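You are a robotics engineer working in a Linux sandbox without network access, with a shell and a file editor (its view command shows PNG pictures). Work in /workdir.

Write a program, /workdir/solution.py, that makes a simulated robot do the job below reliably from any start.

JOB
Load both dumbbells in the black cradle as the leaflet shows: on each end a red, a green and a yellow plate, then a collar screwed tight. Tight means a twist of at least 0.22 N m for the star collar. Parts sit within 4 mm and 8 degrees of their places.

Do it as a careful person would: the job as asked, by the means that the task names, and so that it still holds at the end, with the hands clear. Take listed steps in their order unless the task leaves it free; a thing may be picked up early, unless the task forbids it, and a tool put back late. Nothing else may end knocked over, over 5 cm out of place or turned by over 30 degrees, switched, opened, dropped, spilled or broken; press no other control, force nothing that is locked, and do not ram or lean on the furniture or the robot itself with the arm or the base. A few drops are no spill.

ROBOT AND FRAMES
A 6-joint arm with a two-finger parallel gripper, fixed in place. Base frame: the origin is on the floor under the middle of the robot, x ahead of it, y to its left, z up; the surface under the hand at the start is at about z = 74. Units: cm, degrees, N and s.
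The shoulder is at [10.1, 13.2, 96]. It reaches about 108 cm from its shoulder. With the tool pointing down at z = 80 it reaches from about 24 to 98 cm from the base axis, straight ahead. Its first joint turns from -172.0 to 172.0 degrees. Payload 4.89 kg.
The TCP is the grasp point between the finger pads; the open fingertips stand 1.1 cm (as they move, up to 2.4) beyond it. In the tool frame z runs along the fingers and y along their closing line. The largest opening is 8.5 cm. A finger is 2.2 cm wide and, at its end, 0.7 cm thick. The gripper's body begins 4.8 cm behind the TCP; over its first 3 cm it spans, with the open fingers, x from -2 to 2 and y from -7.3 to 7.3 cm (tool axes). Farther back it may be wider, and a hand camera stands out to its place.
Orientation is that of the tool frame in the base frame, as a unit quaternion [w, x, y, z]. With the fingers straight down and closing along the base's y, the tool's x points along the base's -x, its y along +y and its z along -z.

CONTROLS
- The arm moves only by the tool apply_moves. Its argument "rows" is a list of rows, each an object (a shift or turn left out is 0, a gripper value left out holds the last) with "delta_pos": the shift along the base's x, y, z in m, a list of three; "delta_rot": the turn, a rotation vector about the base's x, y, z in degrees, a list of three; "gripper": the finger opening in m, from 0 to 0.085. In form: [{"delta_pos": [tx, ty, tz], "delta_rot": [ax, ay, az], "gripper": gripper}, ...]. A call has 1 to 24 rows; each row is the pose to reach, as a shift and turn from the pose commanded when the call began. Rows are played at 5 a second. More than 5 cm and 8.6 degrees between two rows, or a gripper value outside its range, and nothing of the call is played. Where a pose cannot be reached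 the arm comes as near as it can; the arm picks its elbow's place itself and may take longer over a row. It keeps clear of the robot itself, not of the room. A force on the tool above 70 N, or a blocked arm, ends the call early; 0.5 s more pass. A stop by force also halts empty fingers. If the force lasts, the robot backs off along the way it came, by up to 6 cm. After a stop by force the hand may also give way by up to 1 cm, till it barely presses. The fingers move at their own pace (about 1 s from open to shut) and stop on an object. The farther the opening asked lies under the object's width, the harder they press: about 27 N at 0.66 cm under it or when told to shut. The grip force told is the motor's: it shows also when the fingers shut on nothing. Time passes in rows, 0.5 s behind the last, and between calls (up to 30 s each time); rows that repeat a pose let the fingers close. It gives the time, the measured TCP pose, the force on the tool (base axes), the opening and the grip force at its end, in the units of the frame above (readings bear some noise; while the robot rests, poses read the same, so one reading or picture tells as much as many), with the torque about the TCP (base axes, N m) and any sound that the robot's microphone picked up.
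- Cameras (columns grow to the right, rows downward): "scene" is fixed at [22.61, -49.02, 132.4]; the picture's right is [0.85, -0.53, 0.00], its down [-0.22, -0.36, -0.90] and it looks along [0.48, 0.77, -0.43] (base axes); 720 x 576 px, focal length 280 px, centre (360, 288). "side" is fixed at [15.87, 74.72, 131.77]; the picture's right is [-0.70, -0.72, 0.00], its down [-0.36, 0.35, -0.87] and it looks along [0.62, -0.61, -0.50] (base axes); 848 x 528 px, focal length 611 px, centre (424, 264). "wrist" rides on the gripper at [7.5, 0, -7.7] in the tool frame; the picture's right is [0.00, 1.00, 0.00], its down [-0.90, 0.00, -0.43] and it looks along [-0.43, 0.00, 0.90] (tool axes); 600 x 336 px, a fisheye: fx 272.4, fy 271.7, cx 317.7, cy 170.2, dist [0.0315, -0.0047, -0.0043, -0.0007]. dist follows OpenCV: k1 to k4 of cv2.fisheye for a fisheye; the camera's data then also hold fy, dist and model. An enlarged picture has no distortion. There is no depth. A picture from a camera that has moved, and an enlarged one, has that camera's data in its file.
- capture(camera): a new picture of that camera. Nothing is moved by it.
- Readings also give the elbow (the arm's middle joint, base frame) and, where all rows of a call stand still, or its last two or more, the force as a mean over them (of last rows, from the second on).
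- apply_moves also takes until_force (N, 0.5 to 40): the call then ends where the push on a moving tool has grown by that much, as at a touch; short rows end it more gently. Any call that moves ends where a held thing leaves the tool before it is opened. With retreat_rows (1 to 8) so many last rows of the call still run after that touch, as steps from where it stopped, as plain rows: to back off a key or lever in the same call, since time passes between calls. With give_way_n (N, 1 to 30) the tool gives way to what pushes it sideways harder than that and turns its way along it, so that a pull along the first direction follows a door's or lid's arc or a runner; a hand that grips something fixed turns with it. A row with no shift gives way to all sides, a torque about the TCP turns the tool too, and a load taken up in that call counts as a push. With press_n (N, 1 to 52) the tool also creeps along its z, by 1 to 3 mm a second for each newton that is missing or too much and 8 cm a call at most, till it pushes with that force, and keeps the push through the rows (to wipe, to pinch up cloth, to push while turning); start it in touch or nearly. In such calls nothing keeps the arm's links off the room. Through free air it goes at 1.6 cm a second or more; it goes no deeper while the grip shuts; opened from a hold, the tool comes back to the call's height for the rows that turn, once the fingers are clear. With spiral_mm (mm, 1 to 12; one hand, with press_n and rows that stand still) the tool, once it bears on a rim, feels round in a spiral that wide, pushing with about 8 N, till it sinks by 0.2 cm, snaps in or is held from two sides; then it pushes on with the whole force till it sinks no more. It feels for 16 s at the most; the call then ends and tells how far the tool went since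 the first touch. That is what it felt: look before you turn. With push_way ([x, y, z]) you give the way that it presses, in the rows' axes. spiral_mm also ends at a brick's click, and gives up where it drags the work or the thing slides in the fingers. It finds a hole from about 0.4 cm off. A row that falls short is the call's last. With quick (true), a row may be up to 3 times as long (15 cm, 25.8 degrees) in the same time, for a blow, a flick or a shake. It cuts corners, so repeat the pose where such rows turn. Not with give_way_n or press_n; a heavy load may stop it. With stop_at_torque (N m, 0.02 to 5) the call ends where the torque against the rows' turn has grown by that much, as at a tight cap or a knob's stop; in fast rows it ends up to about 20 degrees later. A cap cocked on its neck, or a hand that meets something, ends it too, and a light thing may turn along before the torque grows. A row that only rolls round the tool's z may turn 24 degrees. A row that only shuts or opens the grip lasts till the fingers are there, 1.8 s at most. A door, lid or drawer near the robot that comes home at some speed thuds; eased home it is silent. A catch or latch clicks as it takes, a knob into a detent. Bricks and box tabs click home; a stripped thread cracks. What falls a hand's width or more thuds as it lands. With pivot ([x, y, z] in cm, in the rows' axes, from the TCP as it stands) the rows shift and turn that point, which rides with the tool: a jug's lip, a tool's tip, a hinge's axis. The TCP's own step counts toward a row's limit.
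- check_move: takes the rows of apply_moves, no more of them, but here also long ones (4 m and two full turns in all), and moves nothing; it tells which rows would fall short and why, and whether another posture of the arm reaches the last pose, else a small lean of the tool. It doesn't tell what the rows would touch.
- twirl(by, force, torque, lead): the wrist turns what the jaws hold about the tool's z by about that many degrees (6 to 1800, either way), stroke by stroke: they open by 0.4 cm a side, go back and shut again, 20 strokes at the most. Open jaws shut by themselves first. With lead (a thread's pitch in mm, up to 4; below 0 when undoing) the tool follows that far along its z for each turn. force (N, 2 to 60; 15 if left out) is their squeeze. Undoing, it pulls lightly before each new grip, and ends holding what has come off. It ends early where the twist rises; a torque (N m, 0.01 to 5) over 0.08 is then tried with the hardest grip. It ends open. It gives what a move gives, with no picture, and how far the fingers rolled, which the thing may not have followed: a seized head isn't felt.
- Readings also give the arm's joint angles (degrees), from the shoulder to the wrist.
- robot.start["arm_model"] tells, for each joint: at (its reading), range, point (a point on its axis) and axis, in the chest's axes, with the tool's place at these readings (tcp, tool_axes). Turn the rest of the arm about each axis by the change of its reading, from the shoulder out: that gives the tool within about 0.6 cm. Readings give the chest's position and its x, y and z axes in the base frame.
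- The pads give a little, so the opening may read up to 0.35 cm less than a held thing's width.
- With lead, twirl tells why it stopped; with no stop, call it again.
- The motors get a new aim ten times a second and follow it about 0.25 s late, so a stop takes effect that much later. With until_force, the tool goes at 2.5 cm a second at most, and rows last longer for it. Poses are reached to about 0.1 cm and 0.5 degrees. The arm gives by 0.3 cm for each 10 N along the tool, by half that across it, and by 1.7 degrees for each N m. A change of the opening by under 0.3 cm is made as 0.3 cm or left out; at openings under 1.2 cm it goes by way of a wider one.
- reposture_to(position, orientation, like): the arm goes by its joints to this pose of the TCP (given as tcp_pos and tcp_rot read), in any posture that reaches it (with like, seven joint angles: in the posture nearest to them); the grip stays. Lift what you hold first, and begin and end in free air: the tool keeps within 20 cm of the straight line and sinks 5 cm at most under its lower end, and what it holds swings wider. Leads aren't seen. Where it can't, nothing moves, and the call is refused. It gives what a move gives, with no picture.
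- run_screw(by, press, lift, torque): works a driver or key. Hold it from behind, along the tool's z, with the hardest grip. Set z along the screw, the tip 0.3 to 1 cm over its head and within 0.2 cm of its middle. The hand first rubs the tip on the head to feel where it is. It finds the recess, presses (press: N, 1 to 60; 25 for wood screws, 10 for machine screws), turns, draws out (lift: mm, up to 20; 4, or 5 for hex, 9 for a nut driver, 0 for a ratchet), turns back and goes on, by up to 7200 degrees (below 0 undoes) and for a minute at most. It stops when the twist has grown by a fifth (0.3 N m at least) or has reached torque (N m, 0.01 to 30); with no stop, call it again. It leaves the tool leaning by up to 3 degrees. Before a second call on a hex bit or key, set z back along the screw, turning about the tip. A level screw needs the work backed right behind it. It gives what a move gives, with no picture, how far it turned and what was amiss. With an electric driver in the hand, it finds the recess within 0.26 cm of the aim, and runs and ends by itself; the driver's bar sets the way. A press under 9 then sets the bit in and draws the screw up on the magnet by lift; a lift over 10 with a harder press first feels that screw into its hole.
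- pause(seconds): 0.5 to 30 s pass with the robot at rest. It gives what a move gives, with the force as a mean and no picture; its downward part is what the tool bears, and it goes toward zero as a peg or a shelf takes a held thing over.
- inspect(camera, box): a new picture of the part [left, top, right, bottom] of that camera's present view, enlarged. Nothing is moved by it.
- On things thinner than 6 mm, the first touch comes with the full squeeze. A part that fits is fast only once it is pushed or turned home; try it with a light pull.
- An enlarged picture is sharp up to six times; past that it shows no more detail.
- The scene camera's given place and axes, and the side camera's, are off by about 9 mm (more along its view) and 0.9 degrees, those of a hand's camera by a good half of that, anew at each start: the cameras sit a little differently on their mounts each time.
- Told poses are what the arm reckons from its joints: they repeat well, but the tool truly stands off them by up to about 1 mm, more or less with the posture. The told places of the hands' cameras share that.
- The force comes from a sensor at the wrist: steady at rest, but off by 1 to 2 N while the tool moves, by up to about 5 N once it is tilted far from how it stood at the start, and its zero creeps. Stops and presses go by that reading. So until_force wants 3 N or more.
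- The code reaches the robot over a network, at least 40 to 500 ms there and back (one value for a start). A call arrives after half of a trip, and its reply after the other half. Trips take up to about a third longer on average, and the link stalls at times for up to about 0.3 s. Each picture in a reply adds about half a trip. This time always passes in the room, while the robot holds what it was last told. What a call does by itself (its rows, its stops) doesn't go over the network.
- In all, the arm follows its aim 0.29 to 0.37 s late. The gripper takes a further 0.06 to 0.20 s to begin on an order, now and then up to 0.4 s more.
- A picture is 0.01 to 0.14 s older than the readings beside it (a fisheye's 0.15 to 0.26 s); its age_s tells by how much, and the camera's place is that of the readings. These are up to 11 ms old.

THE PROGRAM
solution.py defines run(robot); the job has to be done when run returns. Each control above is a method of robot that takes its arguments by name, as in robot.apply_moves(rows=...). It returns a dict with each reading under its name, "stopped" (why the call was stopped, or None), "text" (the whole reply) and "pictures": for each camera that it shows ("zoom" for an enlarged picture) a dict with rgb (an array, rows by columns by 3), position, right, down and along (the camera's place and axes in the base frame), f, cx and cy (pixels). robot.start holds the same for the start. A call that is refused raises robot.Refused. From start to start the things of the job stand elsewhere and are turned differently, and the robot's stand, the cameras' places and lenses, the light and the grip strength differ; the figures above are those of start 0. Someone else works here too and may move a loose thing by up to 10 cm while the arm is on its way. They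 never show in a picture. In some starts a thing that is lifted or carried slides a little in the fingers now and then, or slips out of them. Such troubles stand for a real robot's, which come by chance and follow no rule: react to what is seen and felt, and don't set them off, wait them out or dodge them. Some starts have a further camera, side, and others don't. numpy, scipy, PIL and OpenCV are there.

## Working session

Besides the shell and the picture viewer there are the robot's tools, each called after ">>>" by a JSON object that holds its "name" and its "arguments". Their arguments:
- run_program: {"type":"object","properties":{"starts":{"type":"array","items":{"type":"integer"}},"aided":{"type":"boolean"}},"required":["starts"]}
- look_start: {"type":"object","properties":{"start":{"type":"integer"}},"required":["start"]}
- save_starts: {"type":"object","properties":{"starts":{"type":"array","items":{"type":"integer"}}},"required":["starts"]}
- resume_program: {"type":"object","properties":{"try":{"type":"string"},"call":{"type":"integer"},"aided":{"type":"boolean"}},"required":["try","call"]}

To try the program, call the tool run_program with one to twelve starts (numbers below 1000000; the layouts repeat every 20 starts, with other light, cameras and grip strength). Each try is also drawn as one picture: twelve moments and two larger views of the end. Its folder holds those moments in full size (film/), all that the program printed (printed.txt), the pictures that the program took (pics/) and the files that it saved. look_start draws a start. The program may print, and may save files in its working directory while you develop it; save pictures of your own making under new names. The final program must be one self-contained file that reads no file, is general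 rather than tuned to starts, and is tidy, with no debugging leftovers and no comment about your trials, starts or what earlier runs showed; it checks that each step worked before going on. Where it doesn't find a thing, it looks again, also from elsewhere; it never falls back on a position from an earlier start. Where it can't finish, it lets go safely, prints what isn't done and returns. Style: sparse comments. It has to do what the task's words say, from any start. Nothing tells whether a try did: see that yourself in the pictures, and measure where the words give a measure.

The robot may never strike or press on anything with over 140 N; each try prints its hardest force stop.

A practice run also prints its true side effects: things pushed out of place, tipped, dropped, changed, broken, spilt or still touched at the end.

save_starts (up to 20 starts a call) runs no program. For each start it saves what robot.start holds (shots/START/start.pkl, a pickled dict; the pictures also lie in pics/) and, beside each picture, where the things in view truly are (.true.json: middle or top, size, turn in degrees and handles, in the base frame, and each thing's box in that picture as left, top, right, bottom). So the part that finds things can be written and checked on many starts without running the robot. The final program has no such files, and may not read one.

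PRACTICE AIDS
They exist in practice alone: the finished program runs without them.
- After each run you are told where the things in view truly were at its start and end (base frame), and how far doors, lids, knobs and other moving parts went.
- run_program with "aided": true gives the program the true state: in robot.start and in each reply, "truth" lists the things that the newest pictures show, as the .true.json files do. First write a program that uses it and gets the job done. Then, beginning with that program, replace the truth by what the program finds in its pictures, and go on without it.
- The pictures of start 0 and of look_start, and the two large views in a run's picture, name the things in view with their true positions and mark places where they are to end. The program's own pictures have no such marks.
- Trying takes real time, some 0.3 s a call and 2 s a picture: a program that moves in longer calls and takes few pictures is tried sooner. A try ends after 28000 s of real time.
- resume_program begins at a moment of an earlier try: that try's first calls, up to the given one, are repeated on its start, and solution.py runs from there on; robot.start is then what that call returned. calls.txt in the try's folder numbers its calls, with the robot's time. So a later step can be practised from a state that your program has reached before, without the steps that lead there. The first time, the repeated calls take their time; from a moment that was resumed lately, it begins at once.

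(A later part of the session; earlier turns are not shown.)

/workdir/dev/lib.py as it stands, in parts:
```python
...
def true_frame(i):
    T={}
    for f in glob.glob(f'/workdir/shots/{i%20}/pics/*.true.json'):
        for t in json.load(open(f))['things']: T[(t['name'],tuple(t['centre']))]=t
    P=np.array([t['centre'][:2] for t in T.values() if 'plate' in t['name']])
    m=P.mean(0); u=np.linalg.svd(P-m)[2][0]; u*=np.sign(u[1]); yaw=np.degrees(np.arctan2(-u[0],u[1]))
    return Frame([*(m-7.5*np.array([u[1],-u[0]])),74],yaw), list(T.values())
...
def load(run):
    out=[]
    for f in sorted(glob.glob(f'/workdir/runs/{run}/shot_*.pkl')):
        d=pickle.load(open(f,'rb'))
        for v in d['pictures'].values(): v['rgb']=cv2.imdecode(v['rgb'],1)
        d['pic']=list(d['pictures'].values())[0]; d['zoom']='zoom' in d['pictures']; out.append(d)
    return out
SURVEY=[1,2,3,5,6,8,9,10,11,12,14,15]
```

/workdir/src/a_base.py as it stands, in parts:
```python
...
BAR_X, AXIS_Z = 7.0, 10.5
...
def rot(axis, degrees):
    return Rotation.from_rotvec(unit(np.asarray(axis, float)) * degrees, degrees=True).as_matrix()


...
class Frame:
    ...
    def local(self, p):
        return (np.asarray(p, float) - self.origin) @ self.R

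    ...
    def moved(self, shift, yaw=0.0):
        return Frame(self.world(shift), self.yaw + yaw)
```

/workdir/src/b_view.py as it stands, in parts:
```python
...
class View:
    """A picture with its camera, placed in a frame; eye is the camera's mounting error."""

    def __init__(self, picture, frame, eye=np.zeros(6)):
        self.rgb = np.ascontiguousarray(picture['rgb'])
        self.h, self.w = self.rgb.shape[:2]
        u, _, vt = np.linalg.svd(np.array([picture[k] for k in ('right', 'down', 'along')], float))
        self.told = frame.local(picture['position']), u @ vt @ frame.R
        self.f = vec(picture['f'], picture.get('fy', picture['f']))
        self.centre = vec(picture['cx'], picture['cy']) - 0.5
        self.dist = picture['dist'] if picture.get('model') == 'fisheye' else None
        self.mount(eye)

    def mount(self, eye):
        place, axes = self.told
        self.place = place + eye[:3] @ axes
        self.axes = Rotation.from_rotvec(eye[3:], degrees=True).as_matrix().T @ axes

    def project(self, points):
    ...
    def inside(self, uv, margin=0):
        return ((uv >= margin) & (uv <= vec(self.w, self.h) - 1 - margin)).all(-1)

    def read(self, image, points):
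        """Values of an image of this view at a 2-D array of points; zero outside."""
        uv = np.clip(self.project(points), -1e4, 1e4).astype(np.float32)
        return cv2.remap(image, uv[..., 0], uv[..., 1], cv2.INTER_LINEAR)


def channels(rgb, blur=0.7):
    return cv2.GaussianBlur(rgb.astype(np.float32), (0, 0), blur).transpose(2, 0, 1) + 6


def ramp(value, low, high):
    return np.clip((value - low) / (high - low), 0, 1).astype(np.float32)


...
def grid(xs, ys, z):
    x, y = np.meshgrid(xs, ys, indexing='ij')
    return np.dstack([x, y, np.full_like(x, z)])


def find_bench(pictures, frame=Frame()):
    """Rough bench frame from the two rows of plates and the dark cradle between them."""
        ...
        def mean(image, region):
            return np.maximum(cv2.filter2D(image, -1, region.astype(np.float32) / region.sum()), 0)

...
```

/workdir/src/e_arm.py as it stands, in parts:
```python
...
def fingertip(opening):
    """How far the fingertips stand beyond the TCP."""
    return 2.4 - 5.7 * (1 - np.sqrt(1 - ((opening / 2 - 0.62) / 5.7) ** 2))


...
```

View /tmp/m.png

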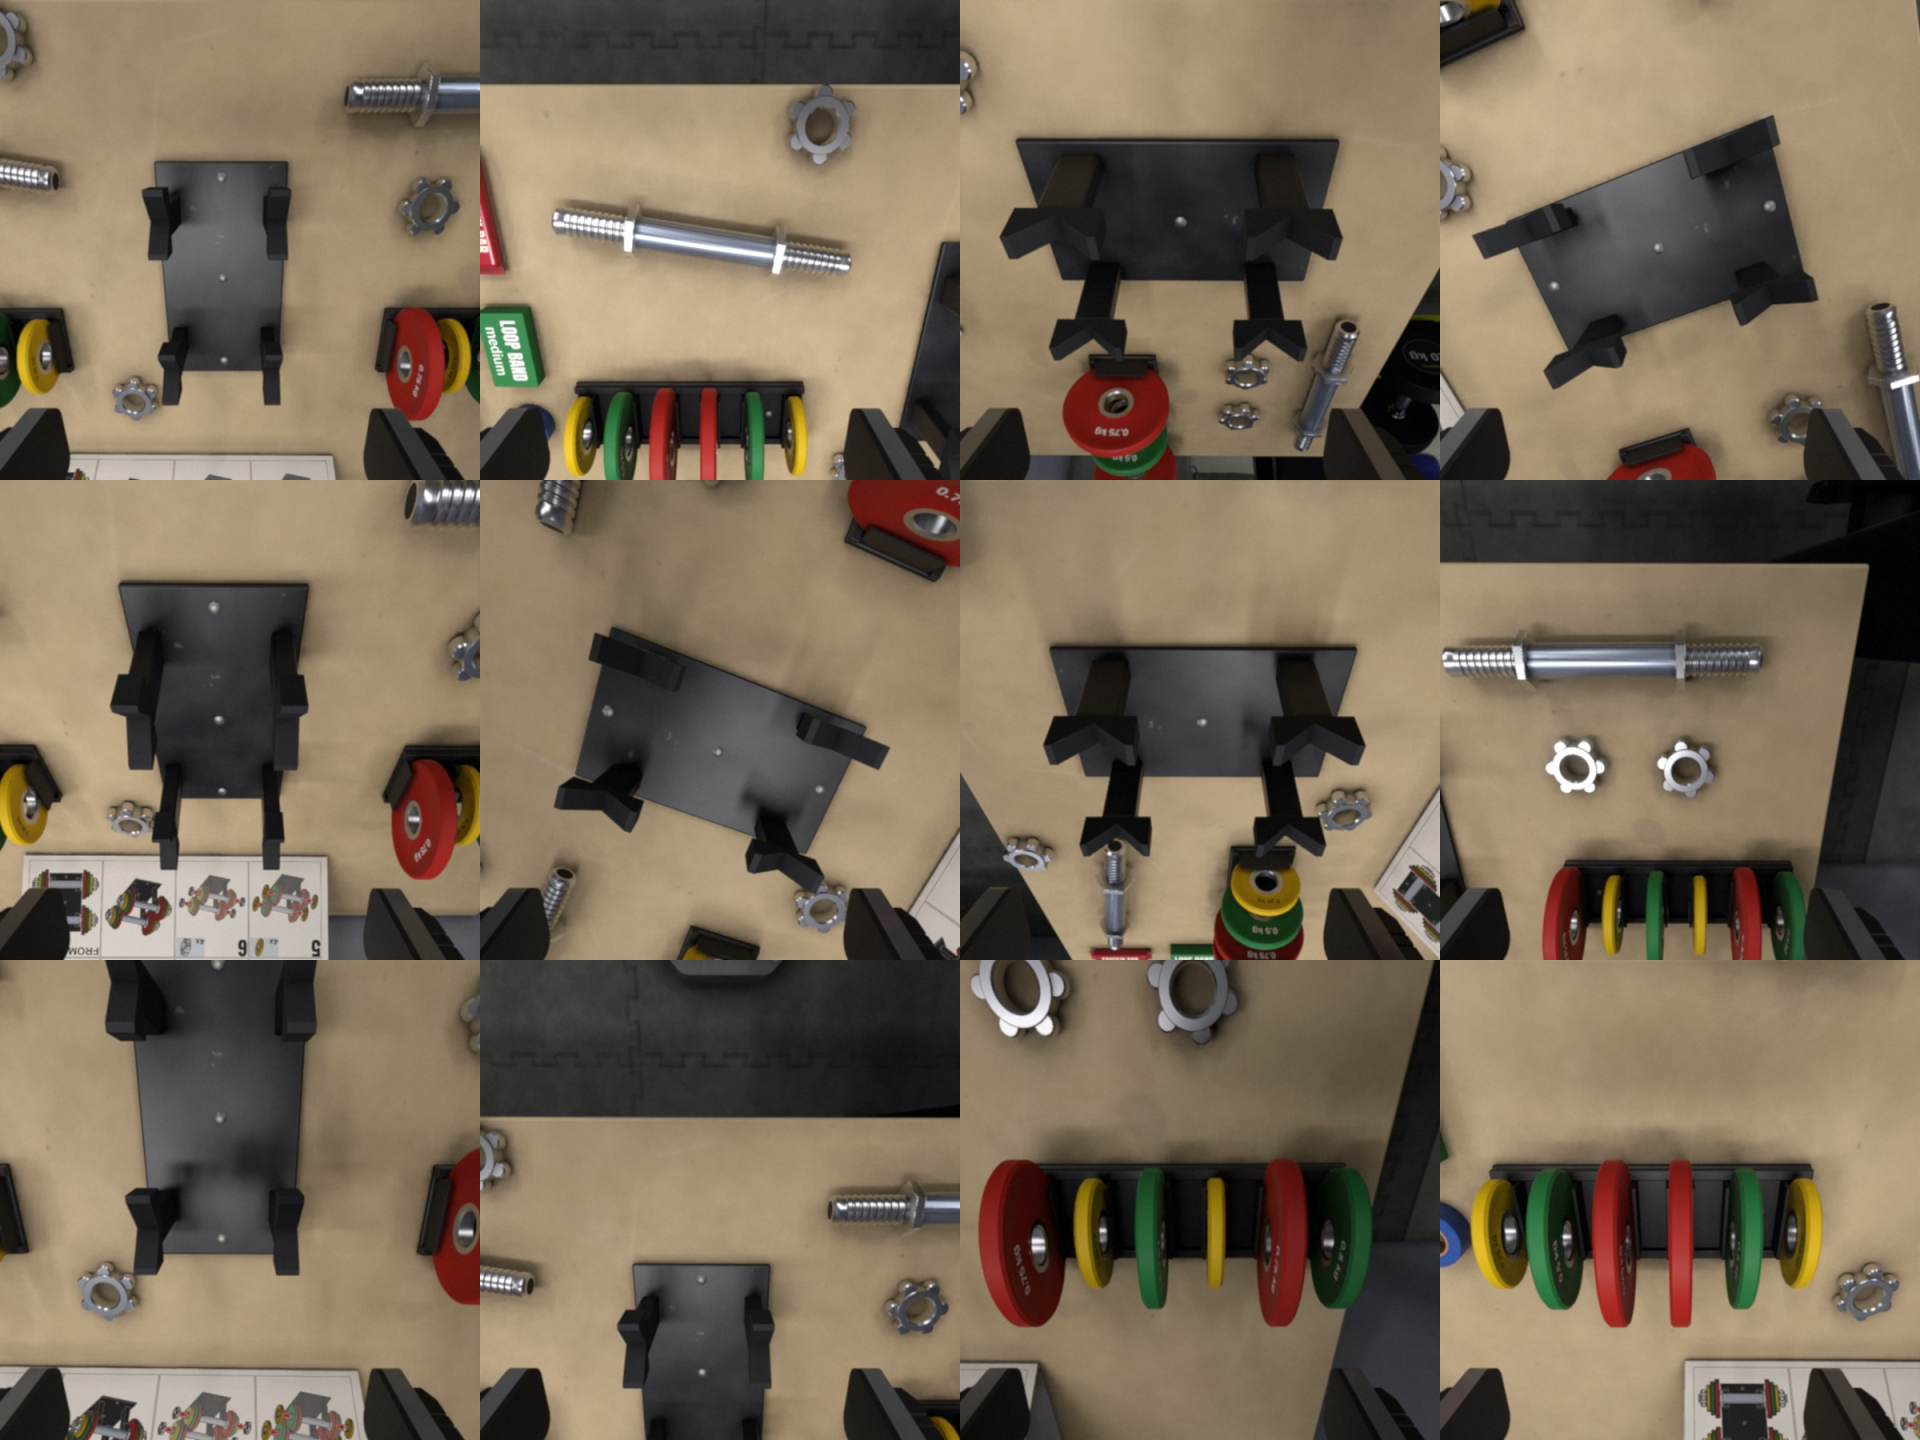

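View /tmp/m2.png

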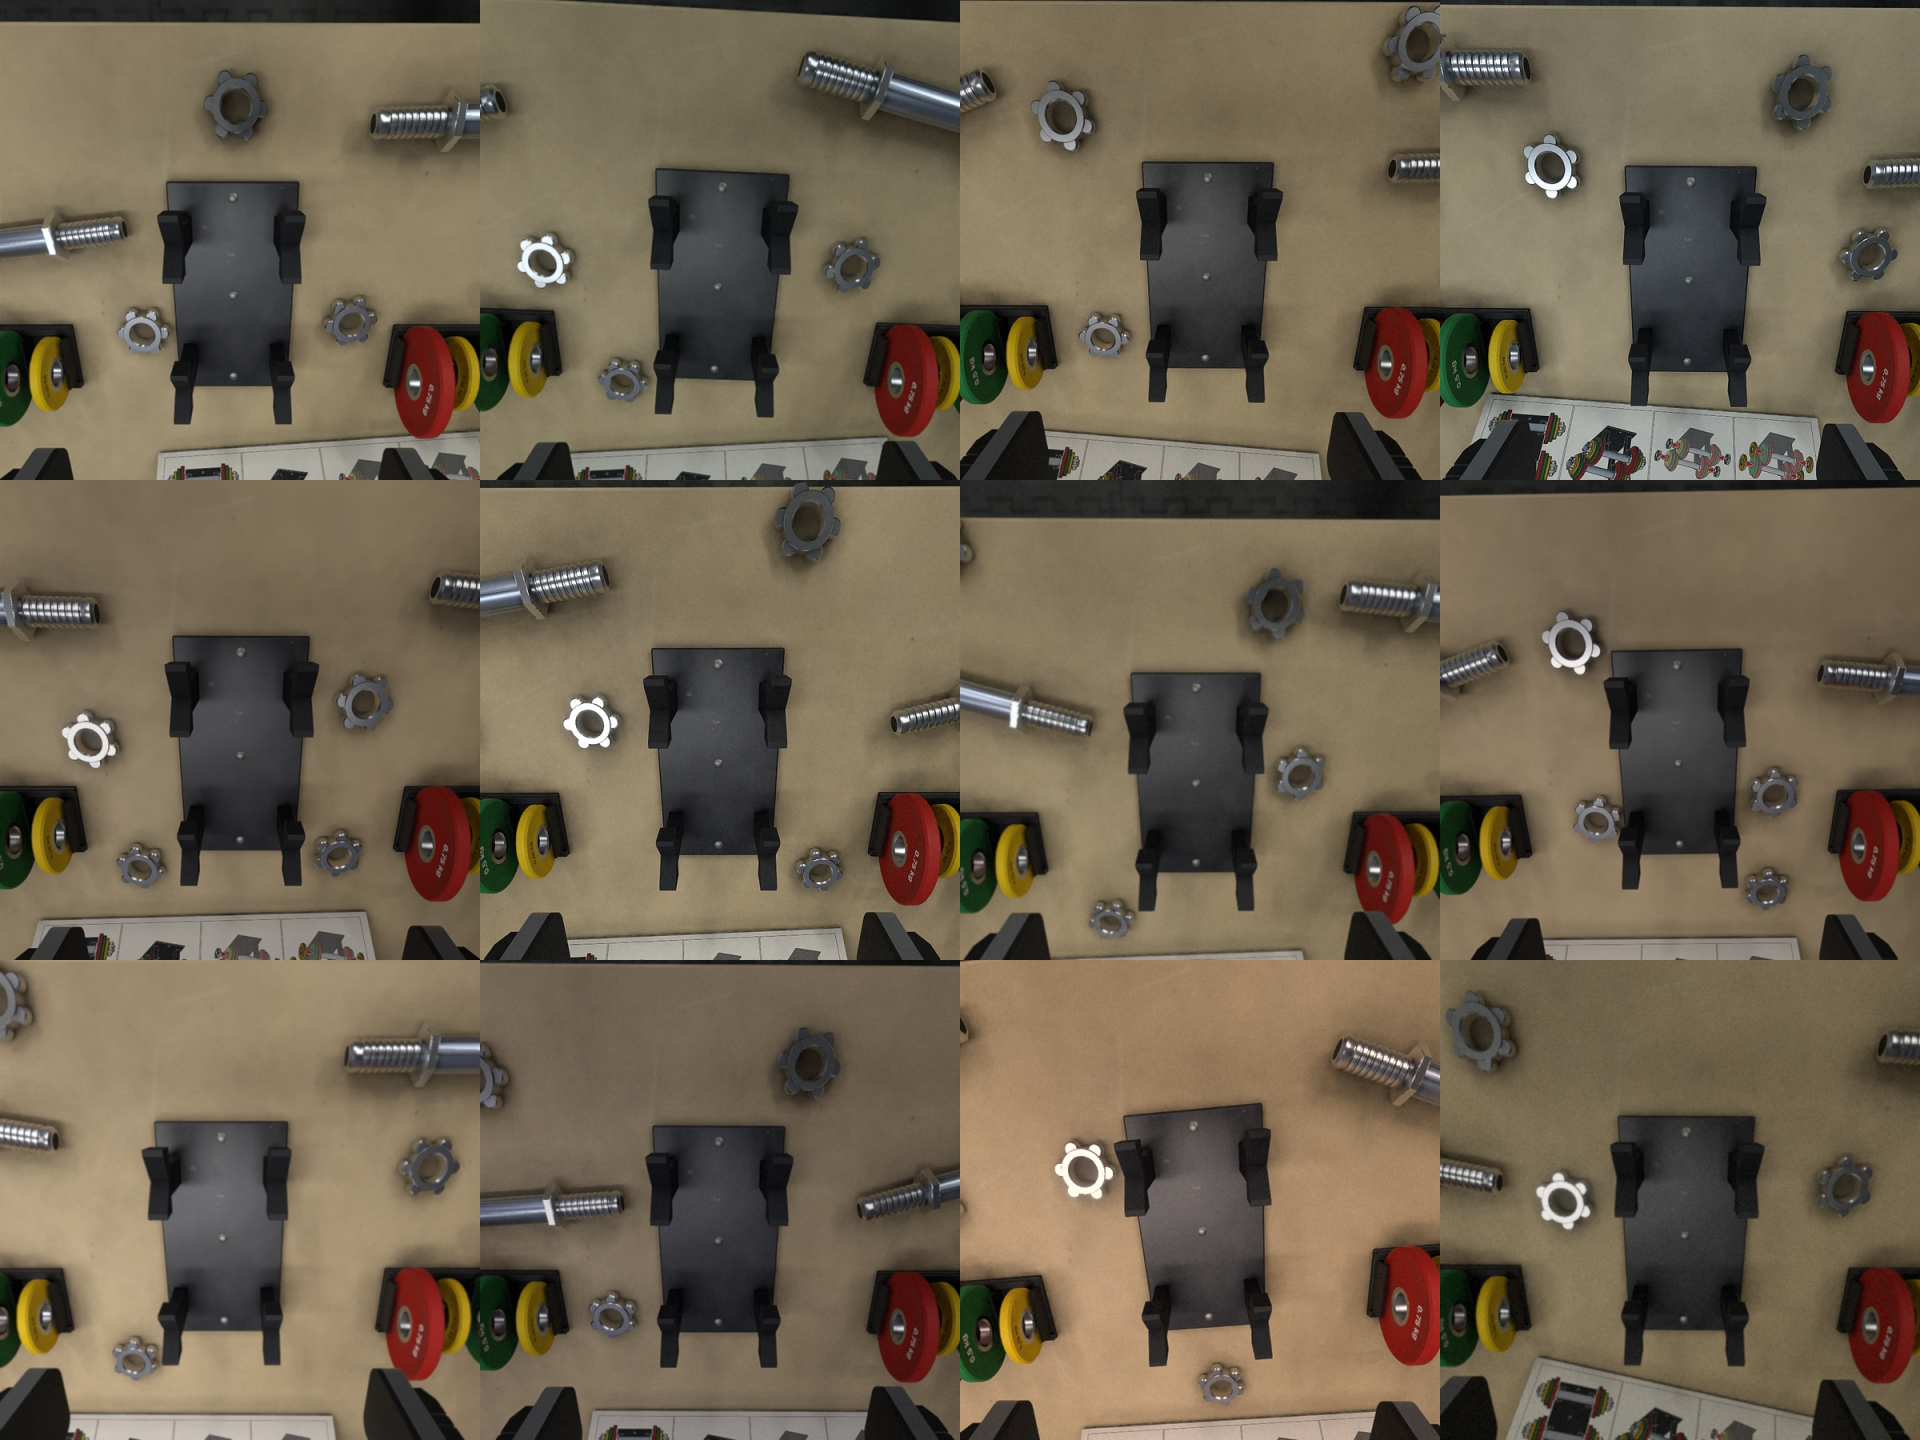

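```bash
cd /workdir/src; cat > c_fit.py <<'E'
# ---------------------------------------------------------------- shapes and outline fitting

def box(centre, size):
    corners = np.array([[i, j, k] for i in (-.5, .5) for j in (-.5, .5) for k in (-.5, .5)])
    return corners * size + centre


def lathe(profile, count=40):
    """Corners of a convex body round the y axis, from (y, radius) pairs."""
    angles = np.arange(count) * 2 * np.pi / count
    return np.concatenate([np.c_[r * np.cos(angles), np.full(count, y), r * np.sin(angles)] for y, r in profile])


def cradle_parts():
    parts = [box((0, 0, 0.4), (22.92, 12.92, 0.4))]
    for x in (-BAR_X, BAR_X):
        for y in (-4.9, 4.9):
            parts.append(box((x, y, 4.2), (2.68, 1.48, 7.3)))
            section = ((0, 7.85), (2.68, 7.85), (2.68, 10.8), (2.21, 10.8), (0, 8.57))
            parts += [np.array([(x + side * a, y + b, z) for a, z in section for b in (-0.78, 0.78)])
                      for side in (-1, 1)]
    return parts


def plate_part(plate, edge=0.2):
    r, t = plate.radius, plate.thick / 2
    return lathe([(-t, r - edge), (edge - t, r), (t - edge, r), (t, r - edge)], 72)


def finger_parts(opening):
    """Both fingers in the tool frame, a little oversize."""
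    w, tip = opening / 2, fingertip(opening)
    pad = box((0, w + 0.4, tip - 1.9), (2.4, 1.0, 4.0))
    link = np.r_[box((0, w + 1.7, tip - 4.4), (3.0, 3.4, 2.4)), box((0, 3.7, -7.5), (4.2, 6.4, 2))]
    return [part * (1, side, 1) for part in (pad, link) for side in (-1, 1)]


def paint(view, parts):
    mask = np.zeros((view.h, view.w), np.uint8)
    for part in parts:
        corners = np.round(np.clip(view.project(part), -1e4, 1e4) * 16).astype(np.int32)
        cv2.fillConvexPoly(mask, cv2.convexHull(corners), 1, shift=4)
    return mask


def outline(view, parts, cover=(), gap=5.0):
    """Points on the free outline of convex parts: each as two corners and a share, with its normal."""
    corners = np.concatenate(parts)
    uv = view.project(corners).astype(np.float32)
    rows, first = [], 0
    for part in parts:
        a = first + cv2.convexHull(uv[first:first + len(part)], returnPoints=False)[:, 0]
        b = np.roll(a, -1)
        side = uv[b] - uv[a]
        length = np.linalg.norm(side, axis=1) + 1e-9
        normal = np.c_[side[:, 1], -side[:, 0]] / length[:, None]
        normal *= np.sign(((uv[a] - uv[a].mean(0)) * normal).sum(1))[:, None]
        walked = np.r_[0, np.cumsum(length)]
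        at = np.arange(gap / 2, min(walked[-1], 6000), gap)
        k = np.searchsorted(walked, at, 'right') - 1
        rows.append((a[k], b[k], (at - walked[k]) / length[k], normal[k]))
        first += len(part)
    a, b, share, normal = map(np.concatenate, zip(*rows))
    points = view.project(corners[a] + (corners[b] - corners[a]) * share[:, None])
    free, taken = view.inside(points, 4), paint(view, [*parts, *cover])
    for step in (1.6, 4.5):
        u, v = np.clip(np.round(points + normal * step).astype(int), 0, [view.w - 1, view.h - 1]).T
        free &= taken[v, u] == 0
    return a[free], b[free], share[free], normal[free], points[free]


def find_edges(image, points, normals, reach):
    """Offset and height of the strongest rise along each normal."""
    steps = np.arange(-reach - 1, reach + 1.01, 0.5)
    across = normals[:, ::-1] * (-1, 1)
    profile = 0
    for shift in (-1.5, 0, 1.5):
        uv = ((points + shift * across)[:, None] + normals[:, None] * steps[:, None]).astype(np.float32)
        profile = profile + cv2.remap(image, uv[..., 0], uv[..., 1], cv2.INTER_LINEAR, None, cv2.BORDER_REPLICATE) / 3
    rise, steps, i = profile[:, 4:] - profile[:, :-4], steps[2:-2], np.arange(len(points))
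    k = np.argmax(rise * np.exp(-0.5 * (steps / reach) ** 2), 1)
    for _ in range(2):
        k = np.clip(k, 1, len(steps) - 2)
        k = k + (rise[i, k + 1] > rise[i, k]) - (rise[i, k - 1] > rise[i, k]).astype(int)
    k = np.clip(k, 1, len(steps) - 2)
    before, peak, after = rise[i, k - 1], rise[i, k], rise[i, k + 1]
    return steps[k] + np.clip(0.25 * (before - after) / np.minimum(before - 2 * peak + after, -1e-6), -.5, .5), peak


def fit_outline(shape, start, spread, views, images, reaches, floor, cover=()):
    """Fits shape(x) to edges that rise outward in the images; gives x and the share of outline found."""
    start, spread = np.array(start, float), np.array(spread, float)
    x, found = start.copy(), 0.0
    for reach in reaches:
        parts, seen = shape(x), []
        for view, image in zip(views, images):
            a, b, share, normals, points = outline(view, parts, [*view.fingers, *cover])
            if len(a):
                offset, height = find_edges(image, points, normals, reach)
                seen.append((view, a, b, share[:, None], normals, points + normals * offset[:, None], height))
        if not seen:
            return x, 0.0

        def misses(values):
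            corners = np.concatenate(shape(values))
            return np.concatenate([((view.project(corners[a] * (1 - t) + corners[b] * t) - edge) * n).sum(1)
                                   for view, a, b, t, n, edge, _ in seen])

        trust = ramp(np.concatenate([s[-1] for s in seen]), 0.5 * floor, 1.5 * floor)
        miss, step = misses(x), np.zeros(len(x))
        J = np.stack([(misses(x + nudge) - miss) / 1e-3 for nudge in np.eye(len(x)) * 1e-3], 1)
        for _ in range(8):
            weight = 0.1 * trust / (1 + ((miss + J @ step) / (0.15 * reach + 0.3)) ** 2)
            step = -np.linalg.solve(J.T @ (J * weight[:, None]) + np.diag(spread ** -2),
                                    J.T @ (weight * miss) + (x - start) / spread ** 2)
        x = x + step
        found = float((trust * (abs(miss + J @ step) < 1.5)).mean())
    return x, found


def placed(parts, p, R=np.eye(3)):
    return [part @ R.T + p for part in parts]


def brightness(view):
    value = channels(view.rgb, 0.6).mean(0)
    return value / np.percentile(value, 80)


def rough_cradle(view):
    """Shift and turn of the cradle's dark base in a view from above."""
    span = np.arange(-24, 24.01, 0.25)
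    image = np.minimum(view.read(brightness(view), grid(span, span, 0.6)), 1)
    best = -np.inf, None
    for yaw in np.arange(-12.0, 12.1):
        x, y, _ = (grid(span[32:-32], span[32:-32], 0) @ rot(Z, yaw)).transpose(2, 0, 1)
        edge = np.maximum(abs(x) - 11.5, abs(y) - 6.5)
        template = (abs(edge - 0.6) < 0.6).astype(np.float32) - (abs(edge + 0.6) < 0.6)
        score = cv2.matchTemplate(image, template, cv2.TM_CCOEFF_NORMED)
        i, j = np.unravel_index(score.argmax(), score.shape)
        best = max(best, (score[i, j], (span[i + 64], span[j + 64], 0.0, yaw)))
    return best


def calibrate(views):
    """Pose of the cradle and mounting error of the wrist camera, from views of the cradle all round."""
    parts, images = cradle_parts(), [brightness(view) for view in views]

    def shape(x):
        for view in views:
            view.mount(x[4:])
        return placed(parts, x[:3], rot(Z, x[3]))

    spread = [3, 3, 0.15, 3, 0.6, 0.6, 1.2, 0.6, 0.6, 0.6]
    x, found = fit_outline(shape, np.zeros(10), spread, views, images, (36, 28, 20, 14, 9, 6, 4, 3, 2), 0.12)
    return x[:3], x[3], x[4:], found


E
python3 - <<'E'
import re
s=open('b_view.py').read()
s=s.replace("""    def __init__(self, picture, frame, eye=np.zeros(6)):
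        self.rgb =""","""    def __init__(self, picture, frame, eye=np.zeros(6), fingers=()):
        self.fingers = fingers
        self.rgb =""")
open('b_view.py','w').write(s)
E
cd ../dev; cat >> lib.py <<'E'
def tool(s,F):
    w,x,y,z=s['state']['tcp_rot']
    return F.local(s['state']['tcp_pos']),F.R.T@Rotation.from_quat([x,y,z,w]).as_matrix()
def view(s,F,eye=np.zeros(6)):
    p,R=tool(s,F)
    return View(s['pic'],F,eye,placed(finger_parts(s['state']['gripper_width']),p,R))
def draw(v,parts,cover=(),col=(255,0,255),img=None,sc=1):
    img=cv2.resize(v.rgb,None,fx=sc,fy=sc,interpolation=cv2.INTER_CUBIC) if img is None else img
    for p in outline(v,parts,cover,gap=3/sc)[4]:
        q=np.round((p+.5)*sc-.5).astype(int); img[q[1],q[0]]=col
    return img
E
cat > t3.py <<'E'
from lib import *
C={}
for i in SURVEY:
    S=load(f'011_start{i}'); T,_=true_frame(i); t=time.time()
    F=find_bench(list(pickle.load(open(f'../runs/011_start{i}/start.pkl','rb'))['pictures'].values()))[1]
    sc,(x,y,z,yaw)=rough_cradle(view(S[0],F)); F=F.moved((x,y,0),yaw); r=T.local(F.origin)[:2],F.yaw-T.yaw
    V=[view(s,F) for s in S if s['zoom'] and s['tag'] in('top','cal')]
    p,yaw,eye,found=calibrate(V); F=F.moved(p,yaw); C[i]=(F.origin,F.yaw,eye)
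    print(i,'%.2f'%sc,*r,'|',T.local(F.origin),'%.2f'%(F.yaw-T.yaw),eye,'%.2f %.1fs'%(found,time.time()-t))
pickle.dump(C,open('cal.pkl','wb'))
E
python3 t3.py
```

```text
1 0.24 [ 0.25 -0.5 ] -1.0 | [-0.11 -0.06  0.09] 0.08 [ 0.31 -0.4   0.16  0.14  0.21 -0.09] 0.98 1.6s
2 0.26 [0.5  0.07] 0.5 | [ 0.09 -0.07 -0.  ] -0.09 [-0.17 -0.23  0.19  0.23  0.1   0.25] 0.99 1.6s
3 0.30 [-0.75 -0.25] -1.0 | [-0.11 -0.04 -0.  ] -0.26 [ 0.39  0.35 -0.7  -0.3  -0.08 -0.1 ] 0.99 1.5s
5 0.30 [-0.25 -0.  ] -1.0 | [-0.01 -0.01 -0.11] -0.22 [ 0.14  0.05 -0.56 -0.26 -0.15 -0.5 ] 0.98 1.5s
6 0.24 [ 0.5 -0. ] 1.0 | [ 0.1  -0.05 -0.  ] -0.04 [-0.23 -0.27  0.53  0.23  0.18  0.18] 0.98 1.5s
8 0.28 [0. 0.] 1.0 | [ 0.01  0.05 -0.02] 0.08 [ 0.18 -0.14 -0.24 -0.02 -0.15 -0.03] 0.99 1.6s
9 0.28 [ 0.25 -0.25] 1.0 | [ 0.18  0.13 -0.01] -0.02 [-0.02 -0.05  0.04  0.05  0.45  0.17] 0.99 1.6s
10 0.27 [ 0.8 -0.1] 0.9888123063768006 | [ 0.18 -0.1  -0.1 ] 0.35 [-0.08 -0.32 -0.8   0.13 -0.09  0.57] 0.95 1.6s
11 0.28 [-0.75 -0.5 ] -1.0 | [-0.02  0.05  0.07] 0.16 [ 0.6   0.7  -0.05  0.12  0.09 -0.18] 0.99 1.5s
12 0.29 [ 0. -0.] -1.0 | [ 0.02 -0.03  0.05] 0.00 [-0.21 -0.02 -0.47 -0.23  0.3   0.06] 0.98 1.5s
14 0.21 [-0.45  0.54] -1.0 | [ 0.04  0.04 -0.01] -0.17 [-0.1  -0.03  1.16 -0.04 -0.16  0.02] 0.98 1.6s
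15 0.24 [-0.5  -0.25] -1.0 | [ 0.17 -0.03  0.06] 0.09 [ 0.7   0.47  0.8  -0.06 -0.31 -0.57] 0.99 1.6s
```

```bash
cd /workdir/dev; cat > t4.py <<'E'
from lib import *
C=pickle.load(open('cal.pkl','rb')); D=[]
for i in SURVEY:
    S=load(f'011_start{i}'); T,_=true_frame(i); F=Frame(*C[i][:2]); eye0=C[i][2]
    V=[view(s,F) for s in S if (s['zoom'] and s['tag'] in('top','cal','back','front')) or (not s['zoom'] and s['tag'] in ('side','rack'))]
    ims=[brightness(v) for v in V]
    def parts(q):
        P=[box((0,0,.4+q[0]/2),(22.92+q[1],12.92+q[2],.4+q[0]))]
        for x in (-BAR_X-q[3], BAR_X+q[3]):
            for y in (-4.9-q[4], 4.9+q[4]):
                P.append(box((x, y, 4.2), (2.68+q[5], 1.48+q[6], 7.3)))
                section = ((0, 7.85+q[7]), (2.68+q[8], 7.85+q[7]), (2.68+q[8], 10.8+q[9]), (2.21+q[10], 10.8+q[9]), (0, 8.57+q[11]))
                P += [np.array([(x + side * a, y + b, z) for a, z in section for b in (-0.78-q[12], 0.78+q[12])]) for side in (-1, 1)]
        return P
    out=[]
    for free in (0,1):
        def shape(x):
            for v in V: v.mount(x[4:10])
            return placed(parts(x[10:]),x[:3],rot(Z,x[3]))
        x,f=fit_outline(shape,np.r_[0,0,0,0,eye0,np.zeros(13)],[3,3,.15,3,.6,.6,1.2,.6,.6,.6]+[.2 if free else 1e-5]*13,V,ims,(5,4,3,2,2),.12)
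        F2=F.moved(x[:3],x[3])
        if not free: print(i,T.local(F2.origin),'%.2f'%(F2.yaw-T.yaw),x[4:10],'%.2f'%f); C[i]=(F2.origin,F2.yaw,x[4:10])
        else: D.append(x[10:])
print(np.mean(D,0).round(3).tolist(),np.std(D,0))
pickle.dump(C,open('cal.pkl','wb'))
E
python3 t4.py
```

```text
1 [-0.1  -0.06  0.08] -0.11 [ 0.34 -0.39  0.15  0.15  0.13  0.08] 0.97
2 [ 0.09 -0.06 -0.01] -0.01 [-0.22 -0.24  0.19  0.23  0.19  0.19] 0.98
3 [-0.11 -0.04 -0.  ] -0.01 [ 0.36  0.33 -0.71 -0.33  0.01 -0.34] 0.98
5 [-0.01  0.   -0.12] -0.04 [ 0.11  0.02 -0.56 -0.29 -0.08 -0.66] 0.98
6 [ 0.1  -0.05 -0.  ] -0.01 [-0.23 -0.27  0.53  0.23  0.19  0.16] 0.97
8 [ 0.01  0.05 -0.02] -0.04 [ 0.22 -0.15 -0.25 -0.03 -0.23  0.06] 0.98
9 [ 0.18  0.14 -0.02] 0.05 [-0.05 -0.03  0.04  0.09  0.5   0.11] 0.98
10 [ 0.18 -0.12 -0.12] -0.01 [-0.01 -0.32 -0.82  0.13 -0.26  0.9 ] 0.96
11 [-0.02  0.05  0.07] 0.02 [ 0.63  0.7  -0.05  0.12  0.01 -0.06] 0.98
12 [ 0.02 -0.03  0.04] 0.07 [-0.22 -0.03 -0.47 -0.23  0.33  0.01] 0.98
14 [ 0.04  0.04 -0.01] 0.03 [-0.13 -0.04  1.17 -0.05 -0.07 -0.15] 0.97
15 [ 0.17 -0.03  0.06] 0.01 [ 0.72  0.49  0.8  -0.03 -0.37 -0.5 ] 0.98
[-0.067, 0.047, 0.063, -0.0, 0.003, -0.0, 0.014, -0.028, -0.002, -0.026, 0.019, -0.024, 0.003] [0.02 0.02 0.02 0.   0.   0.02 0.02 0.01 0.01 0.02 0.01 0.01 0.01]
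```

```bash
cd /workdir && wc -l src/*.py dev/*.py && cat src/a_base.py src/b_view.py
```

```text
   79 src/a_base.py
   93 src/b_view.py
  158 src/c_fit.py
  134 src/e_arm.py
   55 dev/base0.py
   17 dev/dbg.py
   26 dev/ex1.py
   30 dev/ex2.py
   54 dev/ex3.py
   36 dev/ex4.py
   19 dev/ex5.py
   10 dev/ex5h.py
   36 dev/ex6.py
   41 dev/ex7.py
   44 dev/ex8.py
    9 dev/exh.py
   27 dev/fitcr.py
   14 dev/fitcr2.py
   37 dev/fitp.py
   27 dev/kin0.py
   36 dev/lib.py
   12 dev/mont.py
   24 dev/reach.py
   16 dev/survey.py
    7 dev/t1.py
    7 dev/t2.py
   10 dev/t3.py
   25 dev/t4.py
   20 dev/tri.py
  100 dev/vis0.py
 1203 total
"""Loads two dumbbells in their cradle: bars, red, green and yellow plates, then the collars.

Lengths are in cm, angles in degrees. All work is done in the bench frame: its origin is on the
table top under the middle of the cradle, x points away from the robot and y runs along the bars.
"""
from dataclasses import dataclass

import cv2
import numpy as np
from scipy import ndimage
from scipy.spatial.transform import Rotation

X, Y, Z = np.eye(3)
DOWN = np.diag([-1.0, 1.0, -1.0])
TABLE_GUESS = 74.0
CAMERA_AT = np.array([7.5, 0.0, -7.7])
CAMERA_TILT = 25.5

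BAR_X, AXIS_Z = 7.0, 10.5
BAR_HALF, FLANGE_D, BAR_LYING_Z = 13.1, 6.8, 2.1
RACK_X, RACK_Y, RACK_FLOOR = 7.5, (19.5, 41.5), 0.6
COLLAR_H, COLLAR_TIPS, COLLAR_FLATS = 1.8, 5.75, 5.2
COLLAR_START, COLLAR_SEAT, PITCH = 13.25, 11.5, 0.6


@dataclass(frozen=True)
class Plate:
    colour: str
    radius: float
    thick: float
    seat: float
    release: float
    tips: float


RED = Plate('red', 5.75, 1.4, 7.5, 7.5, 2.8)
GREEN = Plate('green', 4.95, 1.3, 8.85, 11.0, 2.4)
YELLOW = Plate('yellow', 3.95, 1.1, 10.05, 11.9, 1.8)
PLATES = (RED, GREEN, YELLOW)


class Trouble(Exception):
    """A step did not work out."""


def vec(*values):
    return np.array(values, float)


def unit(v):
    return v / (np.linalg.norm(v) + 1e-12)


def rot(axis, degrees):
    return Rotation.from_rotvec(unit(np.asarray(axis, float)) * degrees, degrees=True).as_matrix()


def turn_between(a, b):
    return Rotation.from_matrix(b @ a.T).as_rotvec(degrees=True)


def wrap(angle, period):
    return (angle + period / 2) % period - period / 2


class Frame:
    def __init__(self, origin=(0, 0, TABLE_GUESS), yaw=0.0):
        self.origin, self.yaw, self.R = np.array(origin, float), yaw, rot(Z, yaw)

    def local(self, p):
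        return (np.asarray(p, float) - self.origin) @ self.R

    def world(self, p):
        return np.asarray(p, float) @ self.R.T + self.origin

    def moved(self, shift, yaw=0.0):
        return Frame(self.world(shift), self.yaw + yaw)


# ---------------------------------------------------------------- pictures

class View:
    """A picture with its camera, placed in a frame; eye is the camera's mounting error."""

    def __init__(self, picture, frame, eye=np.zeros(6), fingers=()):
        self.fingers = fingers
        self.rgb = np.ascontiguousarray(picture['rgb'])
        self.h, self.w = self.rgb.shape[:2]
        u, _, vt = np.linalg.svd(np.array([picture[k] for k in ('right', 'down', 'along')], float))
        self.told = frame.local(picture['position']), u @ vt @ frame.R
        self.f = vec(picture['f'], picture.get('fy', picture['f']))
        self.centre = vec(picture['cx'], picture['cy']) - 0.5
        self.dist = picture['dist'] if picture.get('model') == 'fisheye' else None
        self.mount(eye)

    def mount(self, eye):
        place, axes = self.told
        self.place = place + eye[:3] @ axes
        self.axes = Rotation.from_rotvec(eye[3:], degrees=True).as_matrix().T @ axes

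    def project(self, points):
        q = (np.asarray(points, float) - self.place) @ self.axes.T
        if self.dist is None:
            return q[..., :2] / np.maximum(q[..., 2:], 1e-2) * self.f + self.centre
        r = np.hypot(q[..., 0], q[..., 1]) + 1e-9
        t = np.arctan2(r, q[..., 2])
        bent = t * (1 + t * t * np.polyval(self.dist[::-1], np.minimum(t, 1.4) ** 2))
        return q[..., :2] * (bent / r)[..., None] * self.f + self.centre

    def inside(self, uv, margin=0):
        return ((uv >= margin) & (uv <= vec(self.w, self.h) - 1 - margin)).all(-1)

    def read(self, image, points):
        """Values of an image of this view at a 2-D array of points; zero outside."""
        uv = np.clip(self.project(points), -1e4, 1e4).astype(np.float32)
        return cv2.remap(image, uv[..., 0], uv[..., 1], cv2.INTER_LINEAR)


def channels(rgb, blur=0.7):
    return cv2.GaussianBlur(rgb.astype(np.float32), (0, 0), blur).transpose(2, 0, 1) + 6


def ramp(value, low, high):
    return np.clip((value - low) / (high - low), 0, 1).astype(np.float32)


def colour_map(rgb, colour):
    r, g, b = channels(rgb)
    if colour == 'red':
        return ramp(r / np.maximum(g, b), 1.6, 2.2)
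    if colour == 'green':
        return ramp(g / np.maximum(r, 0.9 * b), 1.15, 1.5)
    return ramp(np.minimum(r, g) / b, 1.9, 2.8) * ramp(g / r, 0.55, 0.68)


def grid(xs, ys, z):
    x, y = np.meshgrid(xs, ys, indexing='ij')
    return np.dstack([x, y, np.full_like(x, z)])


def find_bench(pictures, frame=Frame()):
    """Rough bench frame from the two rows of plates and the dark cradle between them."""
    xs, ys, half = np.arange(-40.0, 170), np.arange(-150.0, 151), 50
    red, green, dark, light = np.zeros((4, len(xs), len(ys)), np.float32)
    for picture in pictures:
        view = View(picture, frame)
        value = channels(view.rgb)[0]
        level = np.percentile(value, 92)
        red += view.read(colour_map(view.rgb, 'red'), grid(xs, ys, 7.0))
        green += view.read(colour_map(view.rgb, 'green'), grid(xs, ys, 6.0))
        dark += view.read(ramp(value / level, 0.6, 0.35), grid(xs, ys, 0.5))
        light += view.read(ramp(value / level, 0.45, 0.7), grid(xs, ys, 0.0))
    maps = [m / len(pictures) for m in (red, green, dark, light)]
    cells = grid(np.arange(-half, half + 1.0), np.arange(-half, half + 1.0), 0)
    best = 0.0, None
    for yaw in np.arange(-90.0, 90.1, 2.5):
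        x, y, _ = (cells @ rot(Z, yaw)).transpose(2, 0, 1)

        def mean(image, region):
            return np.maximum(cv2.filter2D(image, -1, region.astype(np.float32) / region.sum()), 0)

        score = mean(maps[2], (abs(x) < 11) & (abs(y) < 6)) ** 2
        score *= mean(maps[3], (x > -22) & (x < 12) & (abs(y) < 16) & ((abs(y) > 8) | (x < -13)))
        for side in (-1, 1):
            rack = (abs(x - RACK_X) < 4) & (side * y > RACK_Y[0] - 1) & (side * y < RACK_Y[1] + 1)
            score *= np.sqrt(mean(maps[0], rack) * mean(maps[1], rack))
        i, j = np.unravel_index(score.argmax(), score.shape)
        if score[i, j] > best[0]:
            best = float(score[i, j]), frame.moved((xs[i], ys[j], 0), yaw)
    return best
```

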